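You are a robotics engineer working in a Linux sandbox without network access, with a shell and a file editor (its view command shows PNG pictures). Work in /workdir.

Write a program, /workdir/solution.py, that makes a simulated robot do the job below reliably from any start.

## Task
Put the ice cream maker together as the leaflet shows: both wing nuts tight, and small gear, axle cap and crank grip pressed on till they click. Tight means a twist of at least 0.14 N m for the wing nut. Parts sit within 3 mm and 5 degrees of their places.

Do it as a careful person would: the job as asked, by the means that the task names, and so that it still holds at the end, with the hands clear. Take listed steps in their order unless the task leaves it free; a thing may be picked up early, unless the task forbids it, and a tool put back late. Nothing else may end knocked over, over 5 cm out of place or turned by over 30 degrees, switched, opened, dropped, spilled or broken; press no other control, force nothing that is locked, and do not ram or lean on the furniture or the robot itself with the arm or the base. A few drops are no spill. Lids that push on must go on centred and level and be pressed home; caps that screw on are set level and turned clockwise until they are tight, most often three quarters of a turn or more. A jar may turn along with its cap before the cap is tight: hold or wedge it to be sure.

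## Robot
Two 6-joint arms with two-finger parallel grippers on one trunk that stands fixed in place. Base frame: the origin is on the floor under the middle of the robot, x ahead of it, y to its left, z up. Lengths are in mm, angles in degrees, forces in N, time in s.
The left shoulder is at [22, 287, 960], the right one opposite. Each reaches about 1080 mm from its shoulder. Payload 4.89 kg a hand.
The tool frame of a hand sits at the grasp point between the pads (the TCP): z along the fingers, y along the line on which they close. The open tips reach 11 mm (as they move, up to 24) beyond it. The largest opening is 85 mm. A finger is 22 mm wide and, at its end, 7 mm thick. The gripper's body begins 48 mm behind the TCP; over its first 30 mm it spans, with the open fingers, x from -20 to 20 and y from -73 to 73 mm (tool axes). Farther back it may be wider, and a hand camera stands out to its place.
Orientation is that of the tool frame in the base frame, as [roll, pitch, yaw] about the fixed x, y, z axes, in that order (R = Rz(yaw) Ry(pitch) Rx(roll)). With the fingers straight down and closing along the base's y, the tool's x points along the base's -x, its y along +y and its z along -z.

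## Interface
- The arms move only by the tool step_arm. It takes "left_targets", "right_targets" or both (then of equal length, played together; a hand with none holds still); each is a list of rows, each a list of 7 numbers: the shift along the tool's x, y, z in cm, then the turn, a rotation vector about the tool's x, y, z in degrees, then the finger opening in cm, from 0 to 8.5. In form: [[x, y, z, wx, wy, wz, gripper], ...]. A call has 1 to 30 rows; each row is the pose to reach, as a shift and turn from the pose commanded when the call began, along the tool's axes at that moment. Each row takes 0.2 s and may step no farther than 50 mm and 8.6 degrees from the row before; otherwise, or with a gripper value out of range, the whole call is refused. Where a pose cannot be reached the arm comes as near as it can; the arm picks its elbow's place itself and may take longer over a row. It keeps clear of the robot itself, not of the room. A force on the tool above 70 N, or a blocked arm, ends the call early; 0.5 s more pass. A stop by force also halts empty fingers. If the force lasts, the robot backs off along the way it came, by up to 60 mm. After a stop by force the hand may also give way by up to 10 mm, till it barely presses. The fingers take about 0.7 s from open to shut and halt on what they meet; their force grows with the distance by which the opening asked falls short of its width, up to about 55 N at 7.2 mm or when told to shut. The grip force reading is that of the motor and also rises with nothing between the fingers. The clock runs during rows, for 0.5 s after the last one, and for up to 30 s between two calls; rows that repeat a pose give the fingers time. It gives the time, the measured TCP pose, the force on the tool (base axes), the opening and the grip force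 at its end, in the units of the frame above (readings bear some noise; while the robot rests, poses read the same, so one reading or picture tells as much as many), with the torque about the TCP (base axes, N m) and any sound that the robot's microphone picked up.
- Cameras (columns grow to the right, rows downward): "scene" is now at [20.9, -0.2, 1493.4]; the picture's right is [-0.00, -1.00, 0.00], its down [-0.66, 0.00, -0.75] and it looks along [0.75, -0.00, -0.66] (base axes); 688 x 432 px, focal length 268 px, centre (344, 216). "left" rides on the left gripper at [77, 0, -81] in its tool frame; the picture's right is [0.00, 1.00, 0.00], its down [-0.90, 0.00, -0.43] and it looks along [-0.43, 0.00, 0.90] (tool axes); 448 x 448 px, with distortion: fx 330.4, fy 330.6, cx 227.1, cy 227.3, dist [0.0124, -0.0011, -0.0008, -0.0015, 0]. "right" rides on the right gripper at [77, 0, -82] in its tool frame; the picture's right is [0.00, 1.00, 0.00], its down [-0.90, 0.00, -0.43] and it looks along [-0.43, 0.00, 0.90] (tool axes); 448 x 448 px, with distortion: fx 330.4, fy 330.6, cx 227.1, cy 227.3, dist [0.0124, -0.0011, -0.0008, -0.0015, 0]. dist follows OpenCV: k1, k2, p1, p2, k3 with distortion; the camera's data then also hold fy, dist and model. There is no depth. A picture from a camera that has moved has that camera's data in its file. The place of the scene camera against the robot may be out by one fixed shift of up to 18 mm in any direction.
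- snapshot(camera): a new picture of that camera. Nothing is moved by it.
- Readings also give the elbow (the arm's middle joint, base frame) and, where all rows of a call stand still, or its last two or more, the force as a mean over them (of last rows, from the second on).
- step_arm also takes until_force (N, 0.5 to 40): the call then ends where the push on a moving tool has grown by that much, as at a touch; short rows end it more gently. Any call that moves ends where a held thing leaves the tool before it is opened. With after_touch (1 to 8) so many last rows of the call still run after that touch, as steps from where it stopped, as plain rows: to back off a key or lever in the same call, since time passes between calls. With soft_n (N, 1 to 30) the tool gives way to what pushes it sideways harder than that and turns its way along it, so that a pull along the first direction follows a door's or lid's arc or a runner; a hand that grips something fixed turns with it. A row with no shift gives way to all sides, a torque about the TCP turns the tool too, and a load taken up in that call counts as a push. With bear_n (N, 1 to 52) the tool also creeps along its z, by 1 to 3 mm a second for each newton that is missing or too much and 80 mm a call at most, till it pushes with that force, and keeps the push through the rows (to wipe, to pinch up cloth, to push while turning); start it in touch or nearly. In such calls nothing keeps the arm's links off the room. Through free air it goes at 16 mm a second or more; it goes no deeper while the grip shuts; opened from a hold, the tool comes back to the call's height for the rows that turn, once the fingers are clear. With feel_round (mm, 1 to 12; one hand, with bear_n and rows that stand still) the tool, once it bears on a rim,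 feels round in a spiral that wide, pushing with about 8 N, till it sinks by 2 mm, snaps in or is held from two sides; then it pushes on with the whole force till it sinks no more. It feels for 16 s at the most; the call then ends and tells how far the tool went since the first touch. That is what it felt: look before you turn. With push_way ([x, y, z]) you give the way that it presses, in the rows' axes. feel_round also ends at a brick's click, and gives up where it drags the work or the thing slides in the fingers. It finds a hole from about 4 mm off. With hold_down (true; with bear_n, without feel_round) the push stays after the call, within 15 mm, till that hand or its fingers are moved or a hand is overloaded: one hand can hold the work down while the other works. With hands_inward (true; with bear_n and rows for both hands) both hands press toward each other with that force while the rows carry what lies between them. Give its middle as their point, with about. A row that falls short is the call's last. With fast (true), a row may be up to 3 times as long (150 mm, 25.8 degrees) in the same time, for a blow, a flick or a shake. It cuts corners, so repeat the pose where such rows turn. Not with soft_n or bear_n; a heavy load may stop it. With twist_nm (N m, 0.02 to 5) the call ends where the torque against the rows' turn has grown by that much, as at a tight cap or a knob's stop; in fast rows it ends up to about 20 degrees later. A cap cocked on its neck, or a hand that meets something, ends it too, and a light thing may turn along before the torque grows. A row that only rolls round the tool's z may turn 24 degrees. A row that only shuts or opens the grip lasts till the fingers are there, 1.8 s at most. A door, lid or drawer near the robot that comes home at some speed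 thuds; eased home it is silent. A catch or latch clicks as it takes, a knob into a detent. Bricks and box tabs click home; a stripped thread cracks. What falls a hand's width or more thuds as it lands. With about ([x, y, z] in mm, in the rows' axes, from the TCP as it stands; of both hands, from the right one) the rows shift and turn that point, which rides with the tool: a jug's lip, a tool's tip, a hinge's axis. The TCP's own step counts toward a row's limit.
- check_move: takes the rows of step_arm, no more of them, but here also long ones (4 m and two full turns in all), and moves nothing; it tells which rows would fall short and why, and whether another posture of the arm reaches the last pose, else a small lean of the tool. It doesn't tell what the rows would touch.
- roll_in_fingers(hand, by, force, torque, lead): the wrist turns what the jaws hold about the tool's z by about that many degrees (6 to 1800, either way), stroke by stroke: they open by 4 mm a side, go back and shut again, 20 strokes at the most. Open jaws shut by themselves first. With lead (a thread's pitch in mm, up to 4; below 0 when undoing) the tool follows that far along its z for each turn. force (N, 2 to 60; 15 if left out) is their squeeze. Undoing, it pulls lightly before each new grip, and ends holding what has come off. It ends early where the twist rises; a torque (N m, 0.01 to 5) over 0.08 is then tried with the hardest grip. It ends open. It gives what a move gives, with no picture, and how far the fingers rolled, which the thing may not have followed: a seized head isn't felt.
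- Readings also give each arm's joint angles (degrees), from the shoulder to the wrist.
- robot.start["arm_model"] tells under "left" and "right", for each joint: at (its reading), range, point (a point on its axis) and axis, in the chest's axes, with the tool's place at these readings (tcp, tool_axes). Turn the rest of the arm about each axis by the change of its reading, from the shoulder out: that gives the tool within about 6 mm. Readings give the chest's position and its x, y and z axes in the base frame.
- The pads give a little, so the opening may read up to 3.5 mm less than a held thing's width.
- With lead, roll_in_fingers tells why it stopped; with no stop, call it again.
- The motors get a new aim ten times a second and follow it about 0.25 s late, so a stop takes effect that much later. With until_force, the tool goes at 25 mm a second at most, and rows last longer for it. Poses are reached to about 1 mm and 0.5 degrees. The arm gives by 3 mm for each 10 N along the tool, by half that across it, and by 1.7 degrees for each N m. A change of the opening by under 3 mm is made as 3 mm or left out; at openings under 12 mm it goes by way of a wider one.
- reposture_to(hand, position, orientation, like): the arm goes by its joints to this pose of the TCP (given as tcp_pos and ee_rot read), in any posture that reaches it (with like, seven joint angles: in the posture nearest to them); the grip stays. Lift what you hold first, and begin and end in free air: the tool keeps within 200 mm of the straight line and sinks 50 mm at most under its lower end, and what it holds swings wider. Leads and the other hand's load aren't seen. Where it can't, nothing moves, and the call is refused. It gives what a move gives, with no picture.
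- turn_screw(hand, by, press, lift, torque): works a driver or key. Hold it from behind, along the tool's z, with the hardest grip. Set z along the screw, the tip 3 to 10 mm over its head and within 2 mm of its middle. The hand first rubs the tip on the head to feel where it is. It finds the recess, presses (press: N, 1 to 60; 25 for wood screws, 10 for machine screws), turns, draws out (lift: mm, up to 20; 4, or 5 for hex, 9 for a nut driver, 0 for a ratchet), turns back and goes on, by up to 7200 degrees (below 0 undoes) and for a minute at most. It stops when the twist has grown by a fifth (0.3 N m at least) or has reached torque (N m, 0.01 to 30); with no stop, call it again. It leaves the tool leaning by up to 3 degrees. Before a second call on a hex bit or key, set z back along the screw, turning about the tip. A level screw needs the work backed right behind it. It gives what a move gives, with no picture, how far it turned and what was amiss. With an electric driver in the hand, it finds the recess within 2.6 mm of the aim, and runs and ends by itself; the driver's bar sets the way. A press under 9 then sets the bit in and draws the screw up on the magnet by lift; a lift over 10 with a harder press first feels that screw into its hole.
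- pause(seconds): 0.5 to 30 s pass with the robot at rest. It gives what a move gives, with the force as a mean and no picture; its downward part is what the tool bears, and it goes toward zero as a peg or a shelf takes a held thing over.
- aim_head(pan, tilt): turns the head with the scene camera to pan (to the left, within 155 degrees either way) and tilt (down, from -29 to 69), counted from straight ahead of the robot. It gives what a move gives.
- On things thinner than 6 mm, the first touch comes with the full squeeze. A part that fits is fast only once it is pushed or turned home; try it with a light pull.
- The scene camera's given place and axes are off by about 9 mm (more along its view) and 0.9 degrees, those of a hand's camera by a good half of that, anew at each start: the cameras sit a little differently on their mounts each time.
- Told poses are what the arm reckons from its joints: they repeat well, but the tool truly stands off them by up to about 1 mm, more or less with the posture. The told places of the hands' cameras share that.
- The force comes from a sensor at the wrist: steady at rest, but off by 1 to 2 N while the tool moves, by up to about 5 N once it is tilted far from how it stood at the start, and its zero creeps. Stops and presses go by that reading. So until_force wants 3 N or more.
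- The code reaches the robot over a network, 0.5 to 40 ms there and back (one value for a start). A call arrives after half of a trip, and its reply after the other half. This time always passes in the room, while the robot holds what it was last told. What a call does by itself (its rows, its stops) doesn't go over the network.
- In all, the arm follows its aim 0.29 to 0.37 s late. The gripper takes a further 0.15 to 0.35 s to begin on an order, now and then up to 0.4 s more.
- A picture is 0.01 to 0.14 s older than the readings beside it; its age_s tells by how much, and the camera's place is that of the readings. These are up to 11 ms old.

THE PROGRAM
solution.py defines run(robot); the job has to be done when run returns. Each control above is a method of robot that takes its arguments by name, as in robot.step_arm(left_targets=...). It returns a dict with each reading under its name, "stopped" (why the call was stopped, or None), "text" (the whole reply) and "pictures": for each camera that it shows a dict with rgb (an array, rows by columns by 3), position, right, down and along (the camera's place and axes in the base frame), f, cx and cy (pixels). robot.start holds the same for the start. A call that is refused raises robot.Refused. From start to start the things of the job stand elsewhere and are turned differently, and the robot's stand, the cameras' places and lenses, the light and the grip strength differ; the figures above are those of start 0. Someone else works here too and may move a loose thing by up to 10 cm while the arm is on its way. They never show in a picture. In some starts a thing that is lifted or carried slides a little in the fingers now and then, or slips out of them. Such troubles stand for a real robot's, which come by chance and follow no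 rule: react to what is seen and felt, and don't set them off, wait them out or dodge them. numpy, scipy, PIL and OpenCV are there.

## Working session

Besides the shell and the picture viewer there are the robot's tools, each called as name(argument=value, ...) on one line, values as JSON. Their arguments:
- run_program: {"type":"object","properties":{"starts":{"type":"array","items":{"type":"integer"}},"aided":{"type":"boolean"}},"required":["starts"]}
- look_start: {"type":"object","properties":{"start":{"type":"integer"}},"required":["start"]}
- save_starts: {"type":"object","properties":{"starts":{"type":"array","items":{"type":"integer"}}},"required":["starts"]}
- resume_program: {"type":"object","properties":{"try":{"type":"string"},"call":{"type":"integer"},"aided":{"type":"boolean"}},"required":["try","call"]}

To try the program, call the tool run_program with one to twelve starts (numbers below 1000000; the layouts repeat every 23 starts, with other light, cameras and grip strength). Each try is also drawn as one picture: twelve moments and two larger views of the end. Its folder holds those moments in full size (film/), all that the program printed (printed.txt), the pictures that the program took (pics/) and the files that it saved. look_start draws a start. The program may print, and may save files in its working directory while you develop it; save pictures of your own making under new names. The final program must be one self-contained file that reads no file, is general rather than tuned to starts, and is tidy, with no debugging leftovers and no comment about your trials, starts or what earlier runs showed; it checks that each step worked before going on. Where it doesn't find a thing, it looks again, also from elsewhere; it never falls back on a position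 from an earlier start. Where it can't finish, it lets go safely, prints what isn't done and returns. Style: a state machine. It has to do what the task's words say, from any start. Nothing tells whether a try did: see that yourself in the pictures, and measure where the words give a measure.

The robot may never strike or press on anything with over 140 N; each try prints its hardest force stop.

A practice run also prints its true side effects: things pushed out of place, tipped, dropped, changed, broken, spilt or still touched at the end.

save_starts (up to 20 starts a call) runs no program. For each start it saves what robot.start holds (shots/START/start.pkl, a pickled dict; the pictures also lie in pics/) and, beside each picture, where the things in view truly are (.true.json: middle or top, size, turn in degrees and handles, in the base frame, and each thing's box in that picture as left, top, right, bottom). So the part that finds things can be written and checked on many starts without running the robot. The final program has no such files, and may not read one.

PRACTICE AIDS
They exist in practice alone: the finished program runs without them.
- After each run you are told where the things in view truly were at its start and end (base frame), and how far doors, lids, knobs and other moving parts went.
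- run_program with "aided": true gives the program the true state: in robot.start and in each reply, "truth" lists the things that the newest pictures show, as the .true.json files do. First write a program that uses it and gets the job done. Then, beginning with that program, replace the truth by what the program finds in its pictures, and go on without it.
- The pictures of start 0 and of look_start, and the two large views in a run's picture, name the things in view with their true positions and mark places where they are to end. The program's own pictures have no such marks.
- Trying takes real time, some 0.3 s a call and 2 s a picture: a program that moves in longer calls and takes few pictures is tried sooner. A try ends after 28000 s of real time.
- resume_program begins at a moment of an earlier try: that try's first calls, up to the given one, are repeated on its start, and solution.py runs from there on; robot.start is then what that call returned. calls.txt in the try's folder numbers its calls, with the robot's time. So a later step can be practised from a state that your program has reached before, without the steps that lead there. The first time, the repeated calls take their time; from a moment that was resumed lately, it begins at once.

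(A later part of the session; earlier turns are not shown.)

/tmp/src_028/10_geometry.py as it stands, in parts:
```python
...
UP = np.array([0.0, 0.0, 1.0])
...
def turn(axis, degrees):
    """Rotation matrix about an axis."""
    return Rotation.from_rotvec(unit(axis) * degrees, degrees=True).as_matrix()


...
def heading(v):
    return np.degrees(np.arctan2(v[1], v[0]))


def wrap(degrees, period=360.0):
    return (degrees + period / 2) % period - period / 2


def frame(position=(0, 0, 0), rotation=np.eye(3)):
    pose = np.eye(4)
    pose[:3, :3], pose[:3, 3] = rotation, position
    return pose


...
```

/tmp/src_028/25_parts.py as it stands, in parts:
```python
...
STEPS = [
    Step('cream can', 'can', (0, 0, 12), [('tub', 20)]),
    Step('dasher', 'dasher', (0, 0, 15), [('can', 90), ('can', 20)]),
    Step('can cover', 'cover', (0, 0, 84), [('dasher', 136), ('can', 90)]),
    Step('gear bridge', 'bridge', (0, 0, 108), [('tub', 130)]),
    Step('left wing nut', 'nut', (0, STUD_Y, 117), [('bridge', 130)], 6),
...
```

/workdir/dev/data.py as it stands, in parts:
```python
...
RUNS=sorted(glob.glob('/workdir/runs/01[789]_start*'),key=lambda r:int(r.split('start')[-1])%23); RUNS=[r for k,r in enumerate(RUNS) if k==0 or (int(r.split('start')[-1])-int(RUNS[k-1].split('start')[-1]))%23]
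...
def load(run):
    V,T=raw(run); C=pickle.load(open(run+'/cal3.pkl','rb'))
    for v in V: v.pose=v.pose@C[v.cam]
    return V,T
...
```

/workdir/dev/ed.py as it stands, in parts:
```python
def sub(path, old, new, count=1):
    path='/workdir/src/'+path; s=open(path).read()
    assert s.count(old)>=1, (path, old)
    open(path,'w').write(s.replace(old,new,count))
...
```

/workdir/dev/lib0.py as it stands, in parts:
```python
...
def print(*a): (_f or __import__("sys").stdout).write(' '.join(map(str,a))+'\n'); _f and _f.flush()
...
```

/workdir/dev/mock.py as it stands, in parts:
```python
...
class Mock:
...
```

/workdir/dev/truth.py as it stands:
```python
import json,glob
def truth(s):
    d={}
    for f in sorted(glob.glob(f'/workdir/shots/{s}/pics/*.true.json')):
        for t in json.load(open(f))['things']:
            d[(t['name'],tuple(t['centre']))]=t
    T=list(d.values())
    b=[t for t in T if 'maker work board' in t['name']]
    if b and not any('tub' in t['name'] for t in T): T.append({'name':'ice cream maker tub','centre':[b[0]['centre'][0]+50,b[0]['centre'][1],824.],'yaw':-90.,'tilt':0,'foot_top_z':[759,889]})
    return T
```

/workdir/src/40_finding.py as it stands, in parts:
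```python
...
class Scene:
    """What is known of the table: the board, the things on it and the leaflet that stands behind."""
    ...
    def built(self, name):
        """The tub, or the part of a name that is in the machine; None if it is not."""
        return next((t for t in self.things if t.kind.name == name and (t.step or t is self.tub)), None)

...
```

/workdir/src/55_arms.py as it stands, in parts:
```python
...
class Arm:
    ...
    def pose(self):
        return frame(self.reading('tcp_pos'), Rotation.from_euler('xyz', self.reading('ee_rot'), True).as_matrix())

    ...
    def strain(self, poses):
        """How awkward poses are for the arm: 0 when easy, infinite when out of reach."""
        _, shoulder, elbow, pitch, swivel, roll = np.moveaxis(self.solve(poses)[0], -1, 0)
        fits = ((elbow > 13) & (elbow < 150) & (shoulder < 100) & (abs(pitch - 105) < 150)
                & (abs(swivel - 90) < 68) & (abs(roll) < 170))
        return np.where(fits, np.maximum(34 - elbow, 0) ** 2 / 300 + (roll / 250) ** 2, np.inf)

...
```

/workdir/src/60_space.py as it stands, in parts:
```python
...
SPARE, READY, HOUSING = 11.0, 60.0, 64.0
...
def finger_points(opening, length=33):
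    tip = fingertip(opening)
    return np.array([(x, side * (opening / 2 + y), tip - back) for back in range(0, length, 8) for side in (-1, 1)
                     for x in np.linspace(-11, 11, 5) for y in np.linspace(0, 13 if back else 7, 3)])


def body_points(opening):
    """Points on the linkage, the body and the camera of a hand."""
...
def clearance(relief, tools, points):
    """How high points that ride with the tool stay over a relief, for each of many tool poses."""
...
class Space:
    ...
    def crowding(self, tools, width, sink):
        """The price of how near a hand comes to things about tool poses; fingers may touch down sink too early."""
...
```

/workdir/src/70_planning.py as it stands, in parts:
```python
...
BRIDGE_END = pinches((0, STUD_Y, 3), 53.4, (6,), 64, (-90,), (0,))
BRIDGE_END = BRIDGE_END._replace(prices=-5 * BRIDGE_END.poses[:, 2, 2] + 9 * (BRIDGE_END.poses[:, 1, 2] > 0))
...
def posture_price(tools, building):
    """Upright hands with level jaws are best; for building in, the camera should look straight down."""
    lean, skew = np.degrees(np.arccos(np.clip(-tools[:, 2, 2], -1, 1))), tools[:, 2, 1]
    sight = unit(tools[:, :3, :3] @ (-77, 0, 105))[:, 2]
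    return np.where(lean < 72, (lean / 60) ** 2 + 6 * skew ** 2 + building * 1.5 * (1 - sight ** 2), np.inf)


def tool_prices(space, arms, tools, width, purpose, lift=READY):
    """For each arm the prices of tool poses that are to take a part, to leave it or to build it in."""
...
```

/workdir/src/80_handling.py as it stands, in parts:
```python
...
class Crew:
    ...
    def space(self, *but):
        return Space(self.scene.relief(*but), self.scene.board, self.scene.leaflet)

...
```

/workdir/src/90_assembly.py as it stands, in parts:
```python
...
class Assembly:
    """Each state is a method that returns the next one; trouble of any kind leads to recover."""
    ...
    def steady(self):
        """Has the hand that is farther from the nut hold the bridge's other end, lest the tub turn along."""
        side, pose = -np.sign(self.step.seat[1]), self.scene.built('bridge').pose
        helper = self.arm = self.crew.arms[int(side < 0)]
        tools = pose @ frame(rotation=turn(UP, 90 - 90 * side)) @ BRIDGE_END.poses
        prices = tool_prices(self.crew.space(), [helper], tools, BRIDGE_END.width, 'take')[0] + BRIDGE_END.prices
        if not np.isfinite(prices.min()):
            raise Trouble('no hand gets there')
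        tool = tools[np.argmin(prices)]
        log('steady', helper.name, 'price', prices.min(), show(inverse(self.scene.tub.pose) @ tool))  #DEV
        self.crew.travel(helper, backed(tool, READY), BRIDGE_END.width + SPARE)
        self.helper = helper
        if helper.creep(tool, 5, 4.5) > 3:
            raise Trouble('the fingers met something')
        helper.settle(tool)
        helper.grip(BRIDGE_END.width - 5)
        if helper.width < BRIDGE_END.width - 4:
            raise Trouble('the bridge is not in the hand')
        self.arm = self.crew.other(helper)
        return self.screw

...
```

```bash
cd /workdir && cat dev/dry.py && cat dev/ns.py && cat src/10_geometry.py && cat src/40_finding.py
```

```text
"""dry.py layout...: runs the state machine with blind stubs for vision and a trivial contact model."""
exec(open('/workdir/dev/ns.py').read()); exec(open('/workdir/dev/data.py').read())
from mock import Mock
def log(*a): LOG.append(' '.join(str(x) for x in a))
def note(*a): pass
def truth(t): pass
def track(shape,pose,*a,**k): return .7,pose
def fit(shape,pose,*a,**k): return pose
def agreement(*a): return .6
def sort_colours(*a): return {1:1}
def settle_on(kind,pose,*a): return .8,pose
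def match(kind,spot,*a): return .9,JOB.thing.pose
class M(Mock):
    def step_arm(s,**kw):
        h='left' if 'left_targets' in kw else 'right'; rows=kw[h+'_targets']; s.st['text']=''; s.st['stopped']=None
        for k in ('left','right'): s.st[k+'_ft_torque']=[0,0,0]
        if 'twist_nm' in kw:
            s.k=s.__dict__.get('k',0)+1
            if s.k%13==0: kw[h+'_targets']=rows[:4]; s.st['stopped']='twist'
        if len(rows)==2 and abs(rows[-1][5]-3.5)<1e-6: s.st[h+'_ft_torque']=[0,0,.3]
        if sys._getframe(3).f_code.co_name=='bear': s.st['text']='heard: snap'
        r=Mock.step_arm(s,**kw)
        if rows[-1][6]==0 and JOB.thing.step is None: r[h+'_width']=s.st[h+'_width']=JOB.hop.width
        if abs(rows[-1][6]-4.84)<1e-6: r[h+"_width"]=s.st[h+"_width"]=52
        return r
for i in map(int,sys.argv[1:]):
    LOG.clear(); m=M(i); JOB=Assembly(m); board,poses=pickle.load(open(RUNS[i]+'/scene.pkl','rb'))
    def find_table():
        JOB.scene=JOB.crew.scene=Scene(board)
        for t,p in zip(JOB.scene.things,poses): t.pose=p
        JOB.scene.tub.pose=frame(poses[0][:3,3],turn(UP,wrap(heading(poses[0][:3,0]),180)))
        return JOB.choose
    JOB.find_table=find_table; t0=time.time()
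    try: JOB.run()
    finally: open('/tmp/dry%d.txt'%i,'w').write('\n'.join(LOG))
    print(i,'time',m.st['time'],'calls',m.n,'cpu',round(time.time()-t0),'hops',JOB.hops,[l for l in LOG if l.startswith('!!')],flush=True)
"""exec this: loads the program's pieces (with DEV lines) into the namespace."""
import sys,glob,pickle,time,os,json
sys.path.insert(0,'/workdir/dev')
for _f in sorted(glob.glob('/workdir/src/*.py')): exec(compile(open(_f).read(),_f,'exec'))
from mont import mont
np.set_printoptions(suppress=True,precision=2,linewidth=160)
def log(*a): print(*a)
# ---------------------------------------------------------------- geometry

UP = np.array([0.0, 0.0, 1.0])


def unit(v):
    v = np.asarray(v, float)
    return v / np.maximum(np.linalg.norm(v, axis=-1, keepdims=True), 1e-12)


def dot(a, b):
    return np.sum(a * b, axis=-1)


def turn(axis, degrees):
    """Rotation matrix about an axis."""
    return Rotation.from_rotvec(unit(axis) * degrees, degrees=True).as_matrix()


def rotvec(matrix):
    return Rotation.from_matrix(matrix).as_rotvec(degrees=True)


def angle_between(a, b):
    return np.degrees(np.arccos(np.clip(unit(a) @ unit(b), -1, 1)))


def swing(a, b):
    """The shortest rotation that takes direction a to direction b."""
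    axis = np.cross(a, b)
    if np.linalg.norm(axis) < 1e-9:
        axis = np.cross(a, (0.3, 0.5, 0.8))
    return turn(axis, angle_between(a, b))


def heading(v):
    return np.degrees(np.arctan2(v[1], v[0]))


def wrap(degrees, period=360.0):
    return (degrees + period / 2) % period - period / 2


def frame(position=(0, 0, 0), rotation=np.eye(3)):
    pose = np.eye(4)
    pose[:3, :3], pose[:3, 3] = rotation, position
    return pose


def inverse(pose):
    return frame(-pose[:3, :3].T @ pose[:3, 3], pose[:3, :3].T)


def apply(pose, points):
    return np.asarray(points, float) @ pose[:3, :3].T + pose[:3, 3]


def shifted(pose, shift):
    return frame(pose[:3, 3] + shift, pose[:3, :3])


def turned(pose, rotation, about):
    return frame(about + rotation @ (pose[:3, 3] - about), rotation @ pose[:3, :3])


def upright(pose):
    return frame(pose[:3, 3], turn(UP, heading(pose[:3, 0])))


def tilt_of(pose):
    return angle_between(pose[:3, 2], UP)


def circle(radius, count=24):
    a = np.arange(count) * 2 * np.pi / count
    return radius * np.c_[np.cos(a), np.sin(a)]


def loft(rings, closed=False):
    """Vertices and triangles of the skin over rings of equally many points."""
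    rings = np.asarray(rings, float)
    count, n = rings.shape[:2]
    i, j = np.arange(n), (np.arange(n) + 1) % n
    faces = []
    for k in range(count if closed else count - 1):
        a, b = k * n, (k + 1) % count * n
        faces += [np.c_[a + i, a + j, b + j], np.c_[a + i, b + j, b + i]]
    vertices = rings.reshape(-1, 3)
    if not closed:
        low, top = np.full(n, len(vertices)), (count - 1) * n
        faces += [np.c_[low, j, i], np.c_[low + 1, top + i, top + j]]
        vertices = np.vstack([vertices, rings[0].mean(0), rings[-1].mean(0)])
    return vertices, np.vstack(faces)


def lathe(profile, at=(0, 0), closed=False, count=24):
    """A round solid from (radius, height) pairs that run up its outside."""
    return loft([np.c_[circle(r, count) + at, np.full(count, z)] for r, z in profile], closed)


def rod(radius, low, high, at=(0, 0), count=16):
    return lathe([(radius, low), (radius, high)], at, count=count)


def prism(outline, low, high, hub=None):
    """A solid over a counter-clockwise outline that is star-shaped about the hub or its mean."""
    vertices, faces = loft([np.c_[outline, np.full(len(outline), z)] for z in (low, high)])
    if hub is not None:
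        vertices[-2:, :2] = hub
    return vertices, faces


def box(x, y, z):
    (x0, x1), (y0, y1) = sorted(x), sorted(y)
    return prism([(x0, y0), (x1, y0), (x1, y1), (x0, y1)], *z)


def placed(solid, pose):
    return apply(pose, solid[0]), solid[1]


class Shape:
    """A union of solids, with the edges that can show as lines in a picture."""

    def __init__(self, *solids):
        starts = np.cumsum([0] + [len(v) for v, _ in solids])
        self.vertices = np.vstack([v for v, _ in solids])
        self.faces = np.vstack([f + s for (_, f), s in zip(solids, starts)])
        a, b, c = self.vertices[self.faces.T]
        self.normals = unit(np.cross(b - a, c - a))
        pairs = np.sort(np.vstack([self.faces[:, k] for k in ([0, 1], [1, 2], [2, 0])]), axis=1)
        order = np.lexsort(pairs.T)
        sides = (order % len(self.faces)).reshape(-1, 2)
        bend = np.einsum('ij,ij->i', *self.normals[sides.T])
        bent = bend < 0.9999
        self.edges, self.sides, self.sharp = pairs[order[::2]][bent], sides[bent], bend[bent] < 0.72
        self.middle = (self.vertices.min(0) + self.vertices.max(0)) / 2
        self.radius = np.linalg.norm(self.vertices - self.middle, axis=1).max()

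    def skin(self, count=None):
        """Points spread over the surface, by default one to each square millimetre."""
        a, b, c = self.vertices[self.faces.T]
        area = np.cumsum(np.linalg.norm(np.cross(b - a, c - a), axis=1) / 2)
        k = np.arange(count or int(area[-1])) + 0.5
        face = np.searchsorted(area, k * area[-1] / len(k))
        out, across = np.sqrt(k * 0.7548777 % 1)[:, None], (k * 0.5698403 % 1)[:, None]
        return a[face] + out * (b - a)[face] + out * across * (c - b)[face]

    def facing(self, eye):
        return np.einsum('ij,ij->i', self.normals, eye - self.vertices[self.faces[:, 0]]) > 0
# ---------------------------------------------------------------- finding things

BOARD_TOP, CELL = 759.0, 2.0
SURE, FOUND = 0.66, 0.5  # merits of a fit, from its edges and colours
SEEN, GLIMPSED = 0.28, 0.2  # agreements of its edges alone
PLAY = {'dasher': (1, 4), 'nut': (1, 10), 'gear': (0.05, 5), 'wheel': (0.3, 2), 'grip': (1, 1)}  # lean, spin


class Relief:
    """The heights of the table and of what stands on it, on a grid about the board."""

    def __init__(self, corner, heights):
        self.corner, self.heights = corner, heights

    def cells(self, points):
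        cells = np.rint((np.asarray(points)[..., :2] - self.corner) / CELL).astype(int)
        return tuple(np.clip(cells[..., k], 0, self.heights.shape[k] - 1) for k in (0, 1))

    def under(self, points):
        return self.heights[self.cells(points)]

    def with_points(self, *clouds):
        heights = self.heights.copy()
        for points in clouds:
            np.maximum.at(heights, self.cells(points), points[:, 2].astype(np.float32))
        return Relief(self.corner, heights)

    def grown(self, margin):
        disc = cv2.getStructuringElement(cv2.MORPH_ELLIPSE, (2 * round(margin / CELL) + 1,) * 2)
        return Relief(self.corner, cv2.dilate(self.heights, disc))


def bare_ground(board):
    """The relief of the table with the board and its holders; it begins at the table's near edge."""
    table = np.full((int(590 / CELL), int(1400 / CELL)), board[2, 3] - BOARD_HEIGHT, np.float32)
    return Relief(board[:2, 3] - (190, 700), table).with_points(apply(board, lattice((149, 419, 0), 1)),
                                                                apply(board, HOLDERS.skin()))


def spot_board(view):
    """Roughly where the board's middle lies in a head picture, and how much of the mat shows there."""
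    x, y = np.meshgrid(np.arange(400, 1250, 10.0), np.arange(-800, 800, 10.0), indexing='ij')
    ground = np.stack([x, y, np.full(x.shape, BOARD_TOP)], -1)
    colours = np.maximum(view.sample(view.project(ground)[0]), 0) + 10
    red, green, blue = np.moveaxis(np.log(colours / (view.rgb.mean((0, 1)) + 10)), -1, 0)
    mat = ((green - red > 0.05) & (green - blue < 0.2)).astype(np.float32)
    inner, outer = (cv2.boxFilter(mat, -1, size, normalize=False) for size in ((83, 29), (91, 37)))
    best = np.unravel_index(np.argmax(2 * inner - outer), mat.shape)
    return ground[best], inner[best] / (83 * 29)


def sort_colours(view, board):
    """For each known colour, how likely each pixel has it; the mat in the picture sets the balance."""
    logs = np.log(view.smooth + 8)
    pixels = view.project(apply(board, lattice((130, 400, 0), 10)))[0]
    samples = look_up(logs, pixels[None])[0, view.inside(pixels)]
    green = samples[:, 1] - samples[:, 0] - abs(samples[:, 1] - samples[:, 2] - 0.15) / 2
    if len(samples) > 30:
        samples = samples[(green > np.percentile(green, 80) - 0.1) & (green < np.percentile(green, 80) + 0.05)]
        logs = logs - np.median(samples, axis=0)
    else:
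        logs = logs - np.median(logs, axis=(0, 1)) + COLOURS['wood'][0] @ np.array([[1, 0, 0], [0, 0, 1], [1, 1, 1]])
    tones = (logs @ np.array([[1, 0, 0], [-1, -1, 1], [0, 1, 0]])).astype(np.float32)
    odds = {name: (1 + np.sum(((tones - np.float32(middle)) / np.float32(spread)) ** 2, axis=-1) / 5) ** -4
            / np.float32(np.prod(spread)) for name, (middle, spread) in COLOURS.items()}
    total = sum(odds.values()) + 0.2
    return {name: (255 * chance / total).astype(np.uint8) for name, chance in odds.items()}


def likeness(view, kind):
    return sum(view.colours[name].astype(np.float32) for name in kind.colours) / 255


def in_sight(view, points):
    seen = view.inside(view.project(points)[0])
    seen[seen] = ~view.hidden(points[seen], view.blockers)
    return seen


def cover(kind, pose, views, shifts):
    """How much of a part would show its colours after each of many small shifts."""
    points = apply(pose, kind.shape.middle + 0.88 * (kind.shape.skin(36) - kind.shape.middle))
    total, seen = np.zeros(len(shifts)), 10
    for view in views:
        shown = points[in_sight(view, points)]
        if len(shown):
            pixels = view.project(shown[:, None] + shifts)[0]
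            total = total + sum(look_up(view.colours[name], pixels).sum(axis=0) for name in kind.colours) / 255
            seen += len(shown)
    return total / seen


def hints(kind, views, ground, relief, centre, reach, count):
    """The spots about a centre that look most like a kind of part."""
    x, y = np.meshgrid(*(middle + np.arange(-r, r, CELL) for middle, r in zip(centre, reach)), indexing='ij')
    grid = np.stack([x, y, 0 * x], -1)
    grid[..., 2] = cv2.blur(ground.under(grid), (5, 5)) + kind.level
    colour, corners, seen = np.zeros((3, *x.shape), np.float32)
    for view in views:
        pixels, coarse = view.project(grid)[0], grid[::4, ::4]
        sight = in_sight(view, coarse.reshape(-1, 3)).reshape(coarse.shape[:2]).repeat(4, 0).repeat(4, 1)
        sight = sight[:len(x), :len(x[0])] * view.inside(pixels)
        xx, xy, yy = np.moveaxis(cv2.GaussianBlur(view.lines, (0, 0), 6), -1, 0)
        corners += sight * look_up(np.minimum(xx + yy - np.hypot(xx - yy, 2 * xy), 0.2), pixels)
        colour += sight * look_up(likeness(view, kind), pixels)
        seen += sight
    free = (cv2.dilate(relief.under(grid) - ground.under(grid), np.ones((5, 5))) < 1) & (x > ground.corner[0] + 4)
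    colour, corners, size = colour / (seen + 0.3), corners / (seen + 0.3), kind.shape.radius / CELL
    inner, outer = (cv2.GaussianBlur(colour, (0, 0), share * size) for share in (0.45, 1.2))
    score = (inner - 0.7 * outer) * cv2.GaussianBlur(corners * free, (0, 0), 0.45 * size) * free
    spots, least = [], 0.15 * score.max()
    while len(spots) < count and score.max() > least:
        spots.append(grid[np.unravel_index(np.argmax(score), score.shape)])
        score[np.linalg.norm(grid - spots[-1], axis=-1) < 1.1 * kind.shape.radius] = 0
    return spots


def headings(kind, rest, step):
    """A rest of a kind of part under all headings that look different."""
    period = kind.period if abs(rest[2, 2]) > 0.99 else 360
    return [turn(UP, yaw) @ rest for yaw in np.linspace(0, period, max(round(period / step), 1), endpoint=False)]


def resting(shape, rotation, spot, level):
    """The pose of a turned shape with its middle over a spot and its lowest point on a level."""
    middle = rotation @ shape.skin(200).mean(axis=0)
    return frame((spot[0] - middle[0], spot[1] - middle[1], level - (shape.vertices @ rotation[2]).min()), rotation)


def facing_views(views, spot, count):
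    """The nearest views that show a spot."""
    shown = [view for view in views if in_sight(view, spot + lattice((8, 8, 0), 8)).mean() > 0.4]
    return sorted(shown, key=lambda view: np.linalg.norm(view.eye - spot))[:count]


def merit(kind, pose, views):
    marked = agreement(kind.mark, pose, views) if kind.mark else 0
    return agreement(kind.shape, pose, views) + 0.4 * (cover(kind, pose, views, np.zeros((1, 3)))[0] + marked)


def even_level(shape, pose, ground):
    """The height of the ground under a part if that is even enough for it to lie flat, else None."""
    skin = apply(pose, shape.skin(300))
    middle = skin.mean(axis=0)
    level = ground.under(middle + 1.1 * (skin - middle)).max()
    foot = skin[skin[:, 2] < skin[:, 2].min() + 3]
    support = middle + 0.4 * (foot - middle) if np.linalg.norm(foot.mean(axis=0)[:2] - middle[:2]) < 3 else skin
    return level if ground.under(support).min() > level - 1 else None


def settle_on(kind, pose, views, ground):
    """Fits a loose part's pose to the edges, and gives its merit; on even ground it keeps to its rest."""
    shape = kind.shape
    level, reaches = even_level(shape, pose, ground), (8, 6, 4, 3, 2, 2) if shape.radius > 60 else (5, 4, 3, 2, 2)
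    if level is None:
        pose = fit(shape, pose, views, (6, 6, 4, *[500 / shape.radius] * 3), reaches[:2] + reaches)
    else:
        turns = (0.2, 0.2, 10) if abs(pose[2, 2]) > 0.99 else (10, 1, 10)
        pose = shifted(pose, UP * (level - apply(pose, shape.vertices)[:, 2].min()))
        pose = fit(shape, pose, views, (6, 6, 0.2, *turns), reaches, axes=turn(UP, heading(pose[:3, 2])))
    return merit(kind, pose, views), pose


def match(kind, spot, views, ground):
    """The merit and the pose of the best fit of a kind of part near a spot."""
    shape = kind.shape
    around = lattice((shape.radius, shape.radius, 0), CELL) * 0.8
    heights = ground.under(spot + around)
    low = max(heights.min(), spot[2] - kind.level - 14)
    rise = np.clip(heights.max() - low, 0, 17)
    slope = np.linalg.lstsq(around, np.clip(heights - low, 0, rise), rcond=None)[0]
    leans = [np.eye(3)] + [swing(UP, UP - 1.3 * slope)] * bool(np.linalg.norm(slope) > 0.05)
    reach = np.clip(0.4 * shape.radius, 6, 30)
    shifts = np.vstack([lattice((reach, reach, 0), max(reach / 9, 1.2)) + UP * lift
                        for lift in np.linspace(0, rise, int(rise / 3) + 1)])
    guesses = []
    for rest, lean in itertools.product(kind.rests, leans):
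        tries = []
        for rotation in headings(kind, rest, np.clip(240 / shape.radius, 4, 15)):
            pose = resting(shape, lean @ rotation, spot, low)
            scores = slide(shape, pose, views, shifts) + 0.5 * cover(kind, pose, views, shifts)
            tries.append((scores.max(), shifted(pose, shifts[np.argmax(scores)])))
        guesses += [pose for _, pose in sorted(tries, key=first, reverse=True)[:2 + 4 // len(kind.rests)]]
    best = max((settle_on(kind, pose, views, ground) for pose in guesses), key=first)
    if kind.mark:
        twins = [best[1] @ frame(rotation=turn(UP, angle)) for angle in (64, 116, 180, 244, 296)]
        best = max([best, *(settle_on(kind, pose, views, ground) for pose in twins)], key=first)
    if best[0] < 0.45 or even_level(shape, best[1], ground) is not None:
        return best
    for size in (220, 150):
        jolts = [turned(best[1], turn((*axis, spin), size / shape.radius), apply(best[1], shape.middle))
                 for axis, spin in zip(circle(1, 8), (0.4, -0.4) * 4)]
        best = max([best, *(settle_on(kind, pose, views, ground) for pose in jolts)], key=first)
    return best


def find_slab(shape, views, pose, most_turn):
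    """A large, flat thing's pose from a rough one: its long edges give x and the heading, then its ends give y."""
    for reach, angles in (((110, 0, 0), np.arange(-most_turn, most_turn + 0.1, 0.5)), ((4, 120, 0), [0])):
        shifts = lattice(reach, 1.5)
        slid = [(slide(shape, start, views, shifts, 120), start) for start in spun(pose, UP, angles, pose[:3, 3])]
        scores, start = max(slid, key=lambda pair: pair[0].max())
        pose = shifted(start, shifts[np.argmax(scores)])
    return fit(shape, pose, views, (5, 5, 0.3, 0.02, 0.02, 2), count=300)


class Thing:
    """A part: its pose if known, its pose in the tool's frame while held, its step once built in."""

    def __init__(self, kind):
        self.kind, self.shape, self.skin = kind, kind.shape, kind.shape.skin()
        self.pose, self.held, self.last_seen, self.failed_grasps = None, None, None, []
        self.step, self.fast, self.fallen = None, False, False

    def lose(self, spot):
        """Notes that the part has got away at a spot; from now on it may lie anyhow and on anything."""
        self.kind = self.kind._replace(rests=[*self.kind.rests, *self.kind.tumbles], tumbles=[])
        self.pose, self.held, self.step, self.fallen = None, None, None, True
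        self.last_seen = spot if self.last_seen is None else self.last_seen

    @property
    def middle(self):
        return apply(self.pose, self.shape.middle)


class Scene:
    """What is known of the table: the board, the things on it and the leaflet that stands behind."""

    def __init__(self, board):
        self.board, self.ground, self.leaflet = board, bare_ground(board), shifted(board, (215, 0, -BOARD_HEIGHT))
        self.things = [Thing(kind) for kind in [*KINDS.values(), KINDS['nut']]]
        self.tub, self.false_leads = self.things[0], []

    def others(self, *but):
        return [thing for thing in self.things if thing.pose is not None and thing not in but]

    def missing(self):
        return [thing for thing in self.things if thing.pose is None and thing.held is None]

    def relief(self, *but):
        return self.ground.with_points(*[apply(thing.pose, thing.skin) for thing in self.others(*but)])

    def prepare(self, views, *but):
        """Sorts the views' colours and tells them what may hide the given things."""
        for view in views:
            view.colours = view.colours or sort_colours(view, self.board)
            view.blockers = [*view.hand, (HOLDERS, self.board), (LEAFLET, self.leaflet),
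                             *[(thing.shape, thing.pose) for thing in self.others(*but)]]

    def grounds(self, thing):
        """What a loose part may be lying on."""
        return [self.ground, self.relief(thing)] if thing.fallen else [self.ground]

    def matches(self, thing, views, centre, reach):
        """The merits and poses of the fits that show both the edges and the colours of a kind of part."""
        kind = thing.kind
        for ground in self.grounds(thing):
            spots = hints(kind, views, ground, self.relief(), centre, reach, 5 if kind.shape.radius < 30 else 2)
            if kind.name == 'dasher':
                spots.append(apply(self.board, DASHER_STAND) + UP * kind.level)
            for spot in spots:
                if facing := facing_views(views, spot, 4):
                    score, pose = match(kind, spot, facing, ground)
                    edges = agreement(kind.shape, pose, facing)
                    if thing.fallen: log('  offer', kind.name, score, edges, spot.round(), show(pose)); note('offer', facing, [(kind.shape, pose)])  #DEV
                    if SEEN * thing.fallen < edges < score - 0.06:
                        yield score, pose, kind.name

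    def search(self, views, centre, reach, least):
        """Looks for the missing things, large ones first; the best fits over a least merit have the first choice."""
        for large in (True, False, False):
            self.prepare(views)
            missing = [thing for thing in self.missing() if (thing.shape.radius > 30) == large]
            samples = {thing.kind.name: thing for thing in sorted(missing, key=lambda thing: thing.fallen)}
            offers = [offer for thing in samples.values() for offer in self.matches(thing, views, centre, reach)]
            for score, pose, name in sorted(offers, key=first, reverse=True):
                middle, hollow = apply(pose, KINDS[name].shape.middle), ('tub', 'can') * samples[name].fallen
                taken = any(np.linalg.norm(t.middle - middle) < 16 for t in self.others() if t.kind.name not in hollow)
                suspect = any(np.linalg.norm(lead - middle) < 25 for lead in self.false_leads)
                takers = [thing for thing in missing if thing.kind.name == name and thing.pose is None]
                if takers and not taken and score > (SURE if suspect else least):
                    takers[0].pose = pose
                    log('found', name, round(score, 2), describe(takers[0]))  #DEV

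    def built(self, name):
        """The tub, or the part of a name that is in the machine; None if it is not."""
        return next((t for t in self.things if t.kind.name == name and (t.step or t is self.tub)), None)

    def refit_board(self, views):
        """Brings the poses of the board and the leaflet up to date; the loose things on the board go along."""
        old, self.board = self.board, find_slab(BOARD, views, self.board, 10)
        leaflet = find_slab(LEAFLET, views, self.board @ frame((265, 0, -BOARD_HEIGHT)), 20)
        self.ground = bare_ground(self.board)
        self.leaflet = max(self.leaflet, leaflet, key=lambda pose: agreement(LEAFLET, pose, views))
        log('board', show(self.board), 'leaflet', show(leaflet), agreement(LEAFLET, leaflet, views))  #DEV
        for thing in self.others(self.tub):
            if not thing.step:
                thing.pose = self.board @ inverse(old) @ thing.pose

    def move_machine(self, pose):
        """Notes a new pose of the tub; all that is built in goes along."""
        old, self.tub.pose = self.tub.pose, upright(pose)
        for thing in self.things:
            if thing.step:
                thing.pose = self.tub.pose @ inverse(old) @ thing.pose

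    def refit_machine(self, views):
        """Brings the machine's pose up to date if the views show enough of it; tells whether it is there."""
        old, bridge = self.tub.pose, self.built('bridge')
        shape = FRAME if bridge else TUB
        self.prepare(views, self.tub, bridge)
        if sum(len(view.outline(shape, old, 400)[0]) for view in views) < 50:
            return True
        start = frame((*old[:2, 3], self.board[2, 3]), old[:3, :3])
        for shifts, most in ((lattice((12, 12, 0), 1), 15), (lattice((110, 110, 0), 3), 45)):
            score, pose = track(shape, start, views, (2, 2, 0.25, 0.02, 0.02, 2), shifts,
                                spun(start, UP, set(range(-most, most + 1, 5)) - {0}, start[:3, 3]))
            log('machine', round(score, 2), show(pose)); note('machine', views, [(shape, pose)])  #DEV
            if score > SEEN:
                break
        if score > GLIMPSED:
            self.move_machine(pose)
        return score > GLIMPSED

    def refit_held(self, thing, view):
        """Refits a part in the hand. One picture hardly tells its distance, so a slip is taken to be upright."""
        self.prepare([view])
        old, jaws, pinch = view.tool @ thing.held, view.tool[:3, 1], apply(view.tool, (0, 0, 18))
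        across = unit(np.cross(jaws, apply(old, thing.shape.middle) - view.eye))
        away, pivot = np.cross(across, jaws), apply(inverse(old), pinch)
        score, pose = track(thing.shape, old, [view], (0.5, 0.3, 0.02, 0.4, 0.6, 0.6), np.outer(range(-9, 10), across),
                            spun(old, jaws, (-24, -16, -8, 8, 16, 24), pinch), (0.17, 0.3),
                            axes=np.c_[across, jaws, away], pivot=pivot)
        slip, level = apply(pose, pivot) - pinch, away * (1, 1, 0)
        share = np.clip(abs(slip @ across) - 2, 0, 1) * (thing.kind.name != 'can')
        pose = shifted(pose, -share * away * (level @ slip) / (level @ level + 0.05))
        log('held', score, 'slip', slip @ np.c_[across, jaws, away], 'moved', apply(pose, pivot) - pinch, rotvec(pose[:3, :3] @ old[:3, :3].T) @ view.tool[:3, :3], show(pose)); note('held', [view], [(thing.shape, pose)]); truth(thing)  #DEV
        if score > GLIMPSED:
            thing.held = inverse(view.tool) @ pose
        view.hand.append((thing.shape, pose))
        return score

    def refit_part(self, thing, views):
        """Corrects the pose of a part of the machine that has some play; the bridge has none against the tub."""
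        self.prepare(views, thing)
        lean, spin = PLAY.get(thing.kind.name, (0.05, 0.5))
        pose = fit(thing.shape, thing.pose, views, (0.5, 0.5, 0.1, lean, lean, spin), count=300)
        score = agreement(thing.shape, pose, views)
        log('  base', thing.kind.name, score, show(inverse(self.tub.pose) @ pose)); note('base', views, [(thing.shape, pose)])  #DEV
        if score > SEEN and thing.kind.name == 'bridge':
            self.move_machine(pose @ inverse(BRIDGE_SEAT))
        elif score > SEEN:
            thing.pose = pose
```

```bash
cd /workdir && cat > /tmp/t1.py <<'E'
exec(open('/workdir/dev/ns.py').read()); exec(open('/workdir/dev/data.py').read())
from mock import Mock
for i in (0,2,15):
    m=Mock(i); JOB=Assembly(m); board,poses=pickle.load(open(RUNS[i]+'/scene.pkl','rb'))
    sc=JOB.scene=JOB.crew.scene=Scene(board)
    for t,p in zip(sc.things,poses): t.pose=p
    sc.tub.pose=frame(poses[0][:3,3],turn(UP,wrap(heading(poses[0][:3,0]),180)))
    for st in STEPS[:5]:
        t=next(t for t in sc.things if t.kind.name==st.name and not t.step)
        t.step=st; t.pose=sc.tub.pose@frame(st.seat)
    print(i, sc.tub.pose[:3,3])
    for side in (1,-1):
        helper=JOB.crew.arms[int(side<0)]
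        tools=sc.built('bridge').pose@frame(rotation=turn(UP,90-90*side))@BRIDGE_END.poses
        sp=JOB.crew.space()
        w=BRIDGE_END.width
        print(' side',side,helper.name)
        print('  z', tools[:,:3,2].T.round(2))
        print('  price',BRIDGE_END.prices)
        print('  post',posture_price(tools,False))
        print('  strain',sp.strain(helper,tools,0))
        print('  armstr',helper.strain(tools))
        print('  crowd',sp.crowding(tools,w,1.5))
        print('  fing',clearance(sp.tight,tools,finger_points(w+SPARE)))
        print('  body',clearance(sp.wide,tools,body_points(w+SPARE)))
        if i: break
E
python3 /tmp/t1.py
```

```text
0 [841.03 -50.01 759.1 ]
 side 1 left
  z [[-0.   -0.   -0.   -0.   -0.   -0.   -0.   -0.    0.    0.    0.    0.    0.    0.    0.    0.    0.  ]
 [ 0.9   0.83  0.74  0.64  0.53  0.41  0.28  0.14  0.   -0.14 -0.28 -0.41 -0.53 -0.64 -0.74 -0.83 -0.9 ]
 [-0.44 -0.56 -0.67 -0.77 -0.85 -0.91 -0.96 -0.99 -1.   -0.99 -0.96 -0.91 -0.85 -0.77 -0.67 -0.56 -0.44]]
  price [11.19 11.8  12.35 12.83 13.24 13.57 13.81 13.95  5.    4.95  4.81  4.57  4.24  3.83  3.35  2.8   2.19]
  post [1.14 0.87 0.64 0.44 0.28 0.16 0.07 0.02 0.   0.02 0.07 0.16 0.28 0.44 0.64 0.87 1.14]
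  strain [ inf  inf  inf  inf  inf  inf  inf  inf 0.36 0.09 0.09 0.1  0.11 0.11 0.12 0.13 0.14]
  armstr [ inf  inf  inf  inf  inf  inf  inf 0.47 0.08 0.09 0.09 0.1  0.1  0.1  0.11 0.11 0.11]
  crowd [inf inf inf inf inf inf inf inf inf inf inf inf inf inf inf inf inf]
  fing [20.57 20.92 21.47 22.24 23.19 24.32 25.59 26.99 28.49 28.52 28.62 28.79 29.02 29.31 25.56 25.48 20.57]
  body [-26.07 -16.99  -7.8   11.39  22.83  25.04  26.64  27.62  27.95  27.62  26.64  25.04  22.83  20.07  31.68  29.7   27.03]
 side -1 right
  z [[ 0.    0.    0.    0.    0.    0.    0.    0.    0.   -0.   -0.   -0.   -0.   -0.   -0.   -0.   -0.  ]
 [-0.9  -0.83 -0.74 -0.64 -0.53 -0.41 -0.28 -0.14  0.    0.14  0.28  0.41  0.53  0.64  0.74  0.83  0.9 ]
 [-0.44 -0.56 -0.67 -0.77 -0.85 -0.91 -0.96 -0.99 -1.   -0.99 -0.96 -0.91 -0.85 -0.77 -0.67 -0.56 -0.44]]
  price [11.19 11.8  12.35 12.83 13.24 13.57 13.81 13.95  5.    4.95  4.81  4.57  4.24  3.83  3.35  2.8   2.19]
  post [1.14 0.87 0.64 0.44 0.28 0.16 0.07 0.02 0.   0.02 0.07 0.16 0.28 0.44 0.64 0.87 1.14]
  strain [ inf  inf  inf  inf  inf 1.09 0.18 0.09 0.1  0.11 0.11 0.12 0.13 0.14 0.15 0.17 0.19]
  armstr [ inf  inf  inf  inf 0.36 0.09 0.09 0.09 0.1  0.11 0.11 0.12 0.12 0.13 0.14 0.15 0.17]
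  crowd [inf inf inf inf inf inf inf inf inf inf inf inf inf inf inf inf inf]
  fing [20.57 20.92 21.47 22.24 23.19 24.32 25.59 26.99 28.49 29.29 28.62 28.79 29.02 29.31 28.07 26.9  26.94]
  body [-26.07 -16.99  -8.27  11.39  23.2   25.04  26.64  27.62  27.95  27.62  26.64  25.04  22.83  20.07  31.68  29.7   27.03]
2 [ 890.58 -100.26  759.22]
 side 1 left
  z [[-0.   -0.   -0.   -0.   -0.   -0.   -0.   -0.    0.    0.    0.    0.    0.    0.    0.    0.    0.  ]
 [ 0.9   0.83  0.74  0.64  0.53  0.41  0.28  0.14  0.   -0.14 -0.28 -0.41 -0.53 -0.64 -0.74 -0.83 -0.9 ]
 [-0.44 -0.56 -0.67 -0.77 -0.85 -0.91 -0.96 -0.99 -1.   -0.99 -0.96 -0.91 -0.85 -0.77 -0.67 -0.56 -0.44]]
  price [11.19 11.8  12.35 12.83 13.24 13.57 13.81 13.95  5.    4.95  4.81  4.57  4.24  3.83  3.35  2.8   2.19]
  post [1.14 0.87 0.64 0.44 0.28 0.16 0.07 0.02 0.   0.02 0.07 0.16 0.28 0.44 0.64 0.87 1.14]
  strain [ inf  inf  inf  inf  inf  inf  inf  inf  inf  inf  inf 0.55 0.1  0.1  0.11 0.11 0.12]
  armstr [ inf  inf  inf  inf  inf  inf  inf  inf  inf  inf  inf 0.44 0.1  0.09 0.1  0.1  0.09]
  crowd [inf inf inf inf inf inf inf inf inf inf inf inf inf inf inf inf inf]
  fing [20.57 20.92 21.47 22.24 23.19 24.32 25.59 26.99 28.49 28.52 28.62 28.79 29.02 29.31 27.94 27.85 25.52]
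  body [-26.07 -16.99  -7.8   11.39  22.83  25.04  26.64  27.62  27.95  27.62  26.64  25.04  22.83  20.07  31.68  29.7   27.03]
15 [890.64  99.69 759.62]
 side 1 left
  z [[-0.   -0.   -0.   -0.   -0.   -0.   -0.   -0.    0.    0.    0.    0.    0.    0.    0.    0.    0.  ]
 [ 0.9   0.83  0.74  0.64  0.53  0.41  0.28  0.14  0.   -0.14 -0.28 -0.41 -0.53 -0.64 -0.74 -0.83 -0.9 ]
 [-0.44 -0.56 -0.67 -0.77 -0.85 -0.91 -0.96 -0.99 -1.   -0.99 -0.96 -0.91 -0.85 -0.77 -0.67 -0.56 -0.44]]
  price [11.19 11.8  12.35 12.83 13.24 13.57 13.81 13.95  5.    4.95  4.81  4.57  4.24  3.83  3.35  2.8   2.19]
  post [1.14 0.87 0.64 0.44 0.28 0.16 0.07 0.02 0.   0.02 0.07 0.16 0.28 0.44 0.64 0.87 1.14]
  strain [ inf  inf  inf  inf  inf  inf  inf 0.6  0.16 0.12 0.12 0.13 0.14 0.15 0.17 0.19 0.21]
  armstr [ inf  inf  inf  inf  inf 1.01 0.31 0.11 0.11 0.11 0.12 0.13 0.13 0.14 0.15 0.17 0.19]
  crowd [inf inf inf inf inf inf inf inf inf inf inf inf inf inf inf inf inf]
  fing [20.57 20.92 21.47 22.24 23.19 24.32 25.59 26.99 28.49 28.52 28.62 28.79 29.02 29.31 25.56 25.48 25.52]
  body [-26.07 -16.99  -4.19  11.39  22.83  25.04  26.64  27.62  27.95  27.62  26.64  25.04  22.83  20.07  31.68  29.7   27.03]
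```

```bash
cd /workdir && cat dev/ed.py && python3 - <<'E'
exec(open('/workdir/dev/ed.py').read())
sub('90_assembly', "[helper], tools, BRIDGE_END.width, 'take')[0] + BRIDGE_END.prices", "[helper], tools, BRIDGE_END.width + 6, 'take')[0] + BRIDGE_END.prices")
E
grep -n "BRIDGE_END.width + 6" src/90_assembly.py; (python3 dev/dry.py 0 2 | grep -v "^The\|^Setback" | cut -c1-200) & (python3 dev/dry.py 15 17 | grep -v "^The\|^Setback" | cut -c1-200); wait; grep -h "^steady\|^screw lean" /tmp/dry{0,2,15,17}.txt
```

```text
def sub(path, old, new, count=1):
    path='/workdir/src/'+path; s=open(path).read()
    assert s.count(old)>=1, (path, old)
    open(path,'w').write(s.replace(old,new,count))
def between(path, a, b, new):
    path='/workdir/src/'+path; s=open(path).read(); i=s.index(a); j=s.index(b,i) if b else len(s)
    open(path,'w').write(s[:i]+new+s[j:])
Not done: left wing nut, right wing nut, flanged bush, wheel spacer, small gear, crank wheel, axle cap, crank grip.
0 time 317.4 calls 203 cpu 26 hops 6 ["!! TROUBLE Trouble('no hand gets there') ", "!! TROUBLE Trouble('no hand gets there') ", "!! TROUBLE Trouble('no hand gets there') ", "!! TROUBLE Trouble('no han
Not done: left wing nut, right wing nut, flanged bush, wheel spacer, small gear, crank wheel, axle cap, crank grip.
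2 time 326.3 calls 206 cpu 30 hops 6 ["!! TROUBLE Trouble('no hand gets there') ", "!! TROUBLE Trouble('no hand gets there') ", "!! TROUBLE Trouble('no hand gets there') ", "!! TROUBLE Trouble('no han
Not done: left wing nut, right wing nut, flanged bush, wheel spacer, small gear, crank wheel, axle cap, crank grip.
15 time 378.0 calls 238 cpu 39 hops 8 ["!! TROUBLE Trouble('no hand gets there') ", "!! TROUBLE Trouble('no hand gets there') ", "!! TROUBLE Trouble('no hand gets there') ", "!! TROUBLE Trouble('no ha
Not done: left wing nut, right wing nut, flanged bush, wheel spacer, small gear, crank wheel, axle cap, crank grip.
17 time 323.8 calls 207 cpu 24 hops 6 ["!! TROUBLE Trouble('no hand gets there') ", "!! TROUBLE Trouble('no hand gets there') ", "!! TROUBLE Trouble('no hand gets there') ", "!! TROUBLE Trouble('no haTraceback (most recent call last):
  File "<stdin>", line 2, in <module>
  File "<string>", line 2, in sub
FileNotFoundError: [Errno 2] No such file or directory: '/workdir/src/90_assembly'
```

```bash
cd /workdir && python3 - <<'E'
exec(open('/workdir/dev/ed.py').read())
sub('90_assembly.py', """        prices = tool_prices(self.crew.space(), [helper], tools, BRIDGE_END.width, 'take')[0] + BRIDGE_END.prices
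""", """        prices = tool_prices(self.crew.space(), [helper], tools, BRIDGE_END.width + 8, 'take')[0] + BRIDGE_END.prices
""")
E
(python3 dev/dry.py 0 2 | grep -v "^The\|^Setback" | cut -c1-200) & (python3 dev/dry.py 15 17 | grep -v "^The\|^Setback" | cut -c1-200); wait; grep -h "^steady\|^screw lean" /tmp/dry{0,2,15,17}.txt
```

```text
15 time 884.7 calls 468 cpu 58 hops 16 []
17 time 848.8 calls 458 cpu 52 hops 15 []
0 time 813.7 calls 431 cpu 60 hops 14 []
2 time 851.4 calls 454 cpu 64 hops 15 []
steady right price 3.524265342808898 [  0.  -85.8 117. ] tilt 116.0 yaw -90.0
screw lean 0.9999999999999002 loose -3.0
steady left price 3.467711210026496 [  0.   85.8 117. ] tilt 116.0 yaw 90.0
screw lean 0.0 loose -3.0
steady right price 3.5448465710134642 [  0.  -85.8 117. ] tilt 116.0 yaw -90.0
screw lean 10.99999999999996 loose -3.0
steady left price 3.4450808812472773 [  0.   85.8 117. ] tilt 116.0 yaw 90.0
screw lean 0.0 loose -3.0
steady right price 3.4479234106674825 [ -0.  -85.8 117. ] tilt 116.0 yaw -90.0
screw lean 0.0 loose -3.0
steady left price 3.541845624034954 [ -0.   85.8 117. ] tilt 116.0 yaw 90.0
screw lean 10.999999999999993 loose -3.0
steady right price 3.5499798582666635 [  0.  -85.8 117. ] tilt 116.0 yaw -90.0
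screw lean 3.99999999999995 loose -3.0
steady left price 3.4444837468075704 [  0.   85.8 117. ] tilt 116.0 yaw 90.0
screw lean 0.0 loose -3.0
```

```bash
cd /workdir && cat dev/t_drop.py && cat dev/resurvey.py && cat dev/98_stress.py && cat dev/c.sh && cat src/05_dev.py src/99_dev.py && ls runs | tail -30
```

```text
"""t_drop.py SEED N: plans for parts dropped at random places."""
exec(open('/workdir/dev/ns.py').read()); exec(open('/workdir/dev/data.py').read())
cv2.setNumThreads(1)
class R: start=pickle.load(open('/workdir/shots/0/start.pkl','rb'))
L=Link(R); arms=[Arm(L,h) for h in('left','right')]
def case(seed):
    rng=np.random.default_rng(seed); i,k=int(rng.integers(23)),seed%12
    board,poses=pickle.load(open(RUNS[i]+'/scene.pkl','rb')); scene=Scene(board)
    for t,p in zip(scene.things,poses): t.pose=p
    if scene.tub.pose[0,0]<0: scene.tub.pose=scene.tub.pose@frame(rotation=turn(UP,180))
    for st in STEPS[:k+1]:
        th=[t for t in scene.things if t.kind.name==st.name and not t.step][0]
        if st is not STEPS[k]: th.pose=scene.tub.pose@frame(st.seat); th.step=st
    rel=scene.relief(th); p0=th.middle; th.lose(p0)
    for _ in range(500):
        spot=p0+rng.uniform(0,.8)*(scene.tub.pose[:3,3]-p0)+rng.normal(0,45,3); rests=th.kind.rests
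        rot=turn(UP,rng.uniform(0,360))@rests[rng.integers(len(rests))]; pose=resting(th.shape,rot,spot,0)
        h=rel.under(apply(pose,th.skin))
        if np.ptp(h)<1 and h.max()<761 and -180<spot[0]-board[0,3]<205 and abs(spot[1]-board[1,3])<480: break
    th.pose=shifted(pose,UP*h.max()); seat=scene.tub.pose@frame(st.seat)@frame(UP*st.proud)
    goals=alike(seat,0 if st.name=='nut' else th.kind.period); lift=max(HOVER,st.gates[0][1]+8)-st.seat[2]-st.proud+15
    return i,st,th,scene,goals,lift
if __name__=='__main__':
  for seed in range(int(sys.argv[1]),int(sys.argv[1])+int(sys.argv[2])):
    i,st,th,scene,goals,lift=case(seed); t0=time.time(); hop=plan_hop(Space(scene.relief(th),scene.board,scene.leaflet),arms,th,goals,lift)
    print(seed,i,st.name,'price %.1f'%hop.price,'w',hop.width,'abs',th.middle.round(),'rel',(th.middle-scene.tub.pose[:3,3])[:2].round(),'tilt %.0f'%tilt_of(th.pose),'%.0fs'%(time.time()-t0),flush=True)
"""resurvey.py RUN: rebuilds the first survey's views and scene from a run's pictures (exec or run)."""
exec(open('/workdir/dev/ns.py').read())
import re
def picture(f):
    j=json.load(open(f[:-4]+'.json')); j=j.get('camera',j); p=dict(j,rgb=np.ascontiguousarray(cv2.imread(f)[...,::-1]))
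    if 'f' not in p: p['f']=p['fx']
    return p
def survey_of(run):
    run=sorted(glob.glob('/workdir/runs/%s*'%run))[-1]
    files=sorted([f for f in glob.glob(run+'/pics/*.png') if '/000_' not in f],key=lambda f:int(os.path.basename(f).split('_')[0]))[:14]
    cal=[np.array(re.findall(r'-?\d+\.?\d*',l)[:6],float) for l in open(run+'/log.txt') if l.startswith('calibrate')]
    mount=frame((77,0,-81.5),np.c_[(0,1,0),unit((-.9,0,-.43)),unit((-.43,0,.9))]); V=[]
    for f in files:
        p=picture(f); c=cal['right' in f]; tool=told_pose(p)@inverse(mount)
        V.append(View(p,told_pose(p)@frame(c[:3],Rotation.from_rotvec(c[3:],degrees=True).as_matrix()),tool,[(fingers(85),tool)]))
    p=picture(run+'/pics/000_scene.png'); scene=Scene(frame(spot_board(View(p,told_pose(p)))[0])); scene.refit_board(V)
    return V,scene
if __name__=='__main__' and len(sys.argv)>1:
    V,scene=survey_of(sys.argv[1]); t0=time.time(); scene.search(V,scene.board[:3,3],(300,480),FOUND); print(scene.board[:3,3],time.time()-t0)
MOST_SETBACKS = 24  #DEV
_go, _rng = Crew.go, []  #DEV
def go(self, arm, goal, opening):  #DEV
    if not _rng: _rng.append(np.random.default_rng(int(abs(self.scene.board[:2, 3]).sum() * 1000)))  #DEV
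    load = [t for t in self.scene.things if t.held is not None]  #DEV
    if load and gap(arm.aim, goal)[0] > 60 and _rng[0].random() < 0.33:  #DEV
        way = sum(self.route(arm, goal, arm.width), []) + [goal]; k = _rng[0].integers(1, len(way) + 1)  #DEV
        arm.follow(way[:k]); arm.grip(arm.width + 12); arm.grip(0); log('INJECT', load[0].kind.name, k, len(way), (arm.pose @ load[0].held - self.scene.tub.pose)[:3, 3])  #DEV
        raise Trouble('test drop')  #DEV
    _go(self, arm, goal, opening)  #DEV
Crew.go = go  #DEV
#!/bin/bash
# c.sh RUN FROM,TO : compact log lines by number
sed -n "$2p" $(ls -d /workdir/runs/$1* | tail -1)/log.txt | grep -v '  track' | sed -e 's/; ice cream maker tub.*//' -e 's/ hand): the force on the tool changed.*/ TOUCH/' -e 's/in row \([0-9]*\) (\(left\|right\)/r\1/' -e 's/, /,/g' -e "s/'//g" -e 's/\.0\b//g' -e 's/until_force: /uf/' -e 's/  */ /g' -e "${T:+#}s/T\[[^]]*\] //" | cut -c1-${3:-150}
LOG, NOTES, CALLS, TRUTH = [], [], [0, 0.0], {}  #DEV
def log(*a): LOG.append(' '.join(str(x.round(2) if isinstance(x, np.ndarray) else round(float(x), 2) if isinstance(x, float) else x) for x in a))  #DEV
def show(p): return '%s tilt %.1f yaw %.1f' % (p[:3, 3].round(1), tilt_of(p), heading(p[:3, 0]))  #DEV
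def describe(t): return '%s tilt %.1f yaw %.1f roll %.0f' % (t.middle.round(1), tilt_of(t.pose), heading(t.pose[:3, 0]), np.degrees(np.arcsin(t.pose[2, 0])))  #DEV
def note(tag, views, items): NOTES.append((len(LOG), tag, [(v.picture.get('n'), v.pose, v.tool, [(s.vertices.astype('f4'), s.faces.astype('i2'), p) for s, p in v.hand]) for v in views], [(s.vertices.astype('f4'), s.faces.astype('i2'), p) for s, p in items])); LOG[-1] += ' #%d' % (len(NOTES) - 1)  #DEV
def trace(a, r): h = 'left' if 'left_targets' in a else 'right'; LOG.append('    . %d [%s] %s n%d %s p%s F%s T%s w%s %s %s' % (CALLS[0], r['time'], h[0], len(a[h + '_targets']), {k: v for k, v in a.items() if 'targets' not in k} or '', r[h + '_tcp_pos'], r[h + '_wrist_force'], r[h + '_ft_torque'], r[h + '_width'], (r['stopped'] or '')[8:110], [l for l in r['text'].splitlines() if l.startswith('heard')] or ''))  #DEV
np.set_printoptions(suppress=True, linewidth=200)  #DEV
def truth(thing): LOG.append('    truth ' + '; '.join('%s %s yaw %s tilt %s z %s' % (t['name'], t['centre'], t['yaw'], t['tilt'], t['foot_top_z']) for t in TRUTH.get('now') or [] if t['name'].endswith((thing.kind.name, 'tub'))))  #DEV
class Counted:  #DEV
    def __init__(s, r): s.r, s.start, s.Refused = r, r.start, r.Refused  #DEV
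    def __getattr__(s, k):  #DEV
        def call(**a):  #DEV
            o = getattr(s.r, k)(**a); CALLS[0] += 1  #DEV
            if k == 'snapshot': TRUTH['now'] = o.get('truth')  #DEV
            return o  #DEV
        return call  #DEV
def run(robot):  #DEV
    import pickle, traceback, time  #DEV
    job = Assembly(Counted(robot)); t0 = time.process_time()  #DEV
    try: job.run()  #DEV
    except Exception: LOG.append(traceback.format_exc()); print(LOG[-1][-600:])  #DEV
    open('log.txt', 'w').write('\n'.join(LOG)); pickle.dump(NOTES, open('notes.pkl', 'wb'))  #DEV
029_start183
029_start184
029_start185
029_start186
029_start187
029_start188
030_start188
030_start189
030_start190
030_start191
030_start192
030_start193
030_start194
030_start195
030_start196
030_start197
030_start198
030_start199
031_start200
031_start201
031_start202
031_start203
031_start205
031_start209
031_start210
031_start213
031_start215
031_start218
031_start219
031_start222
```

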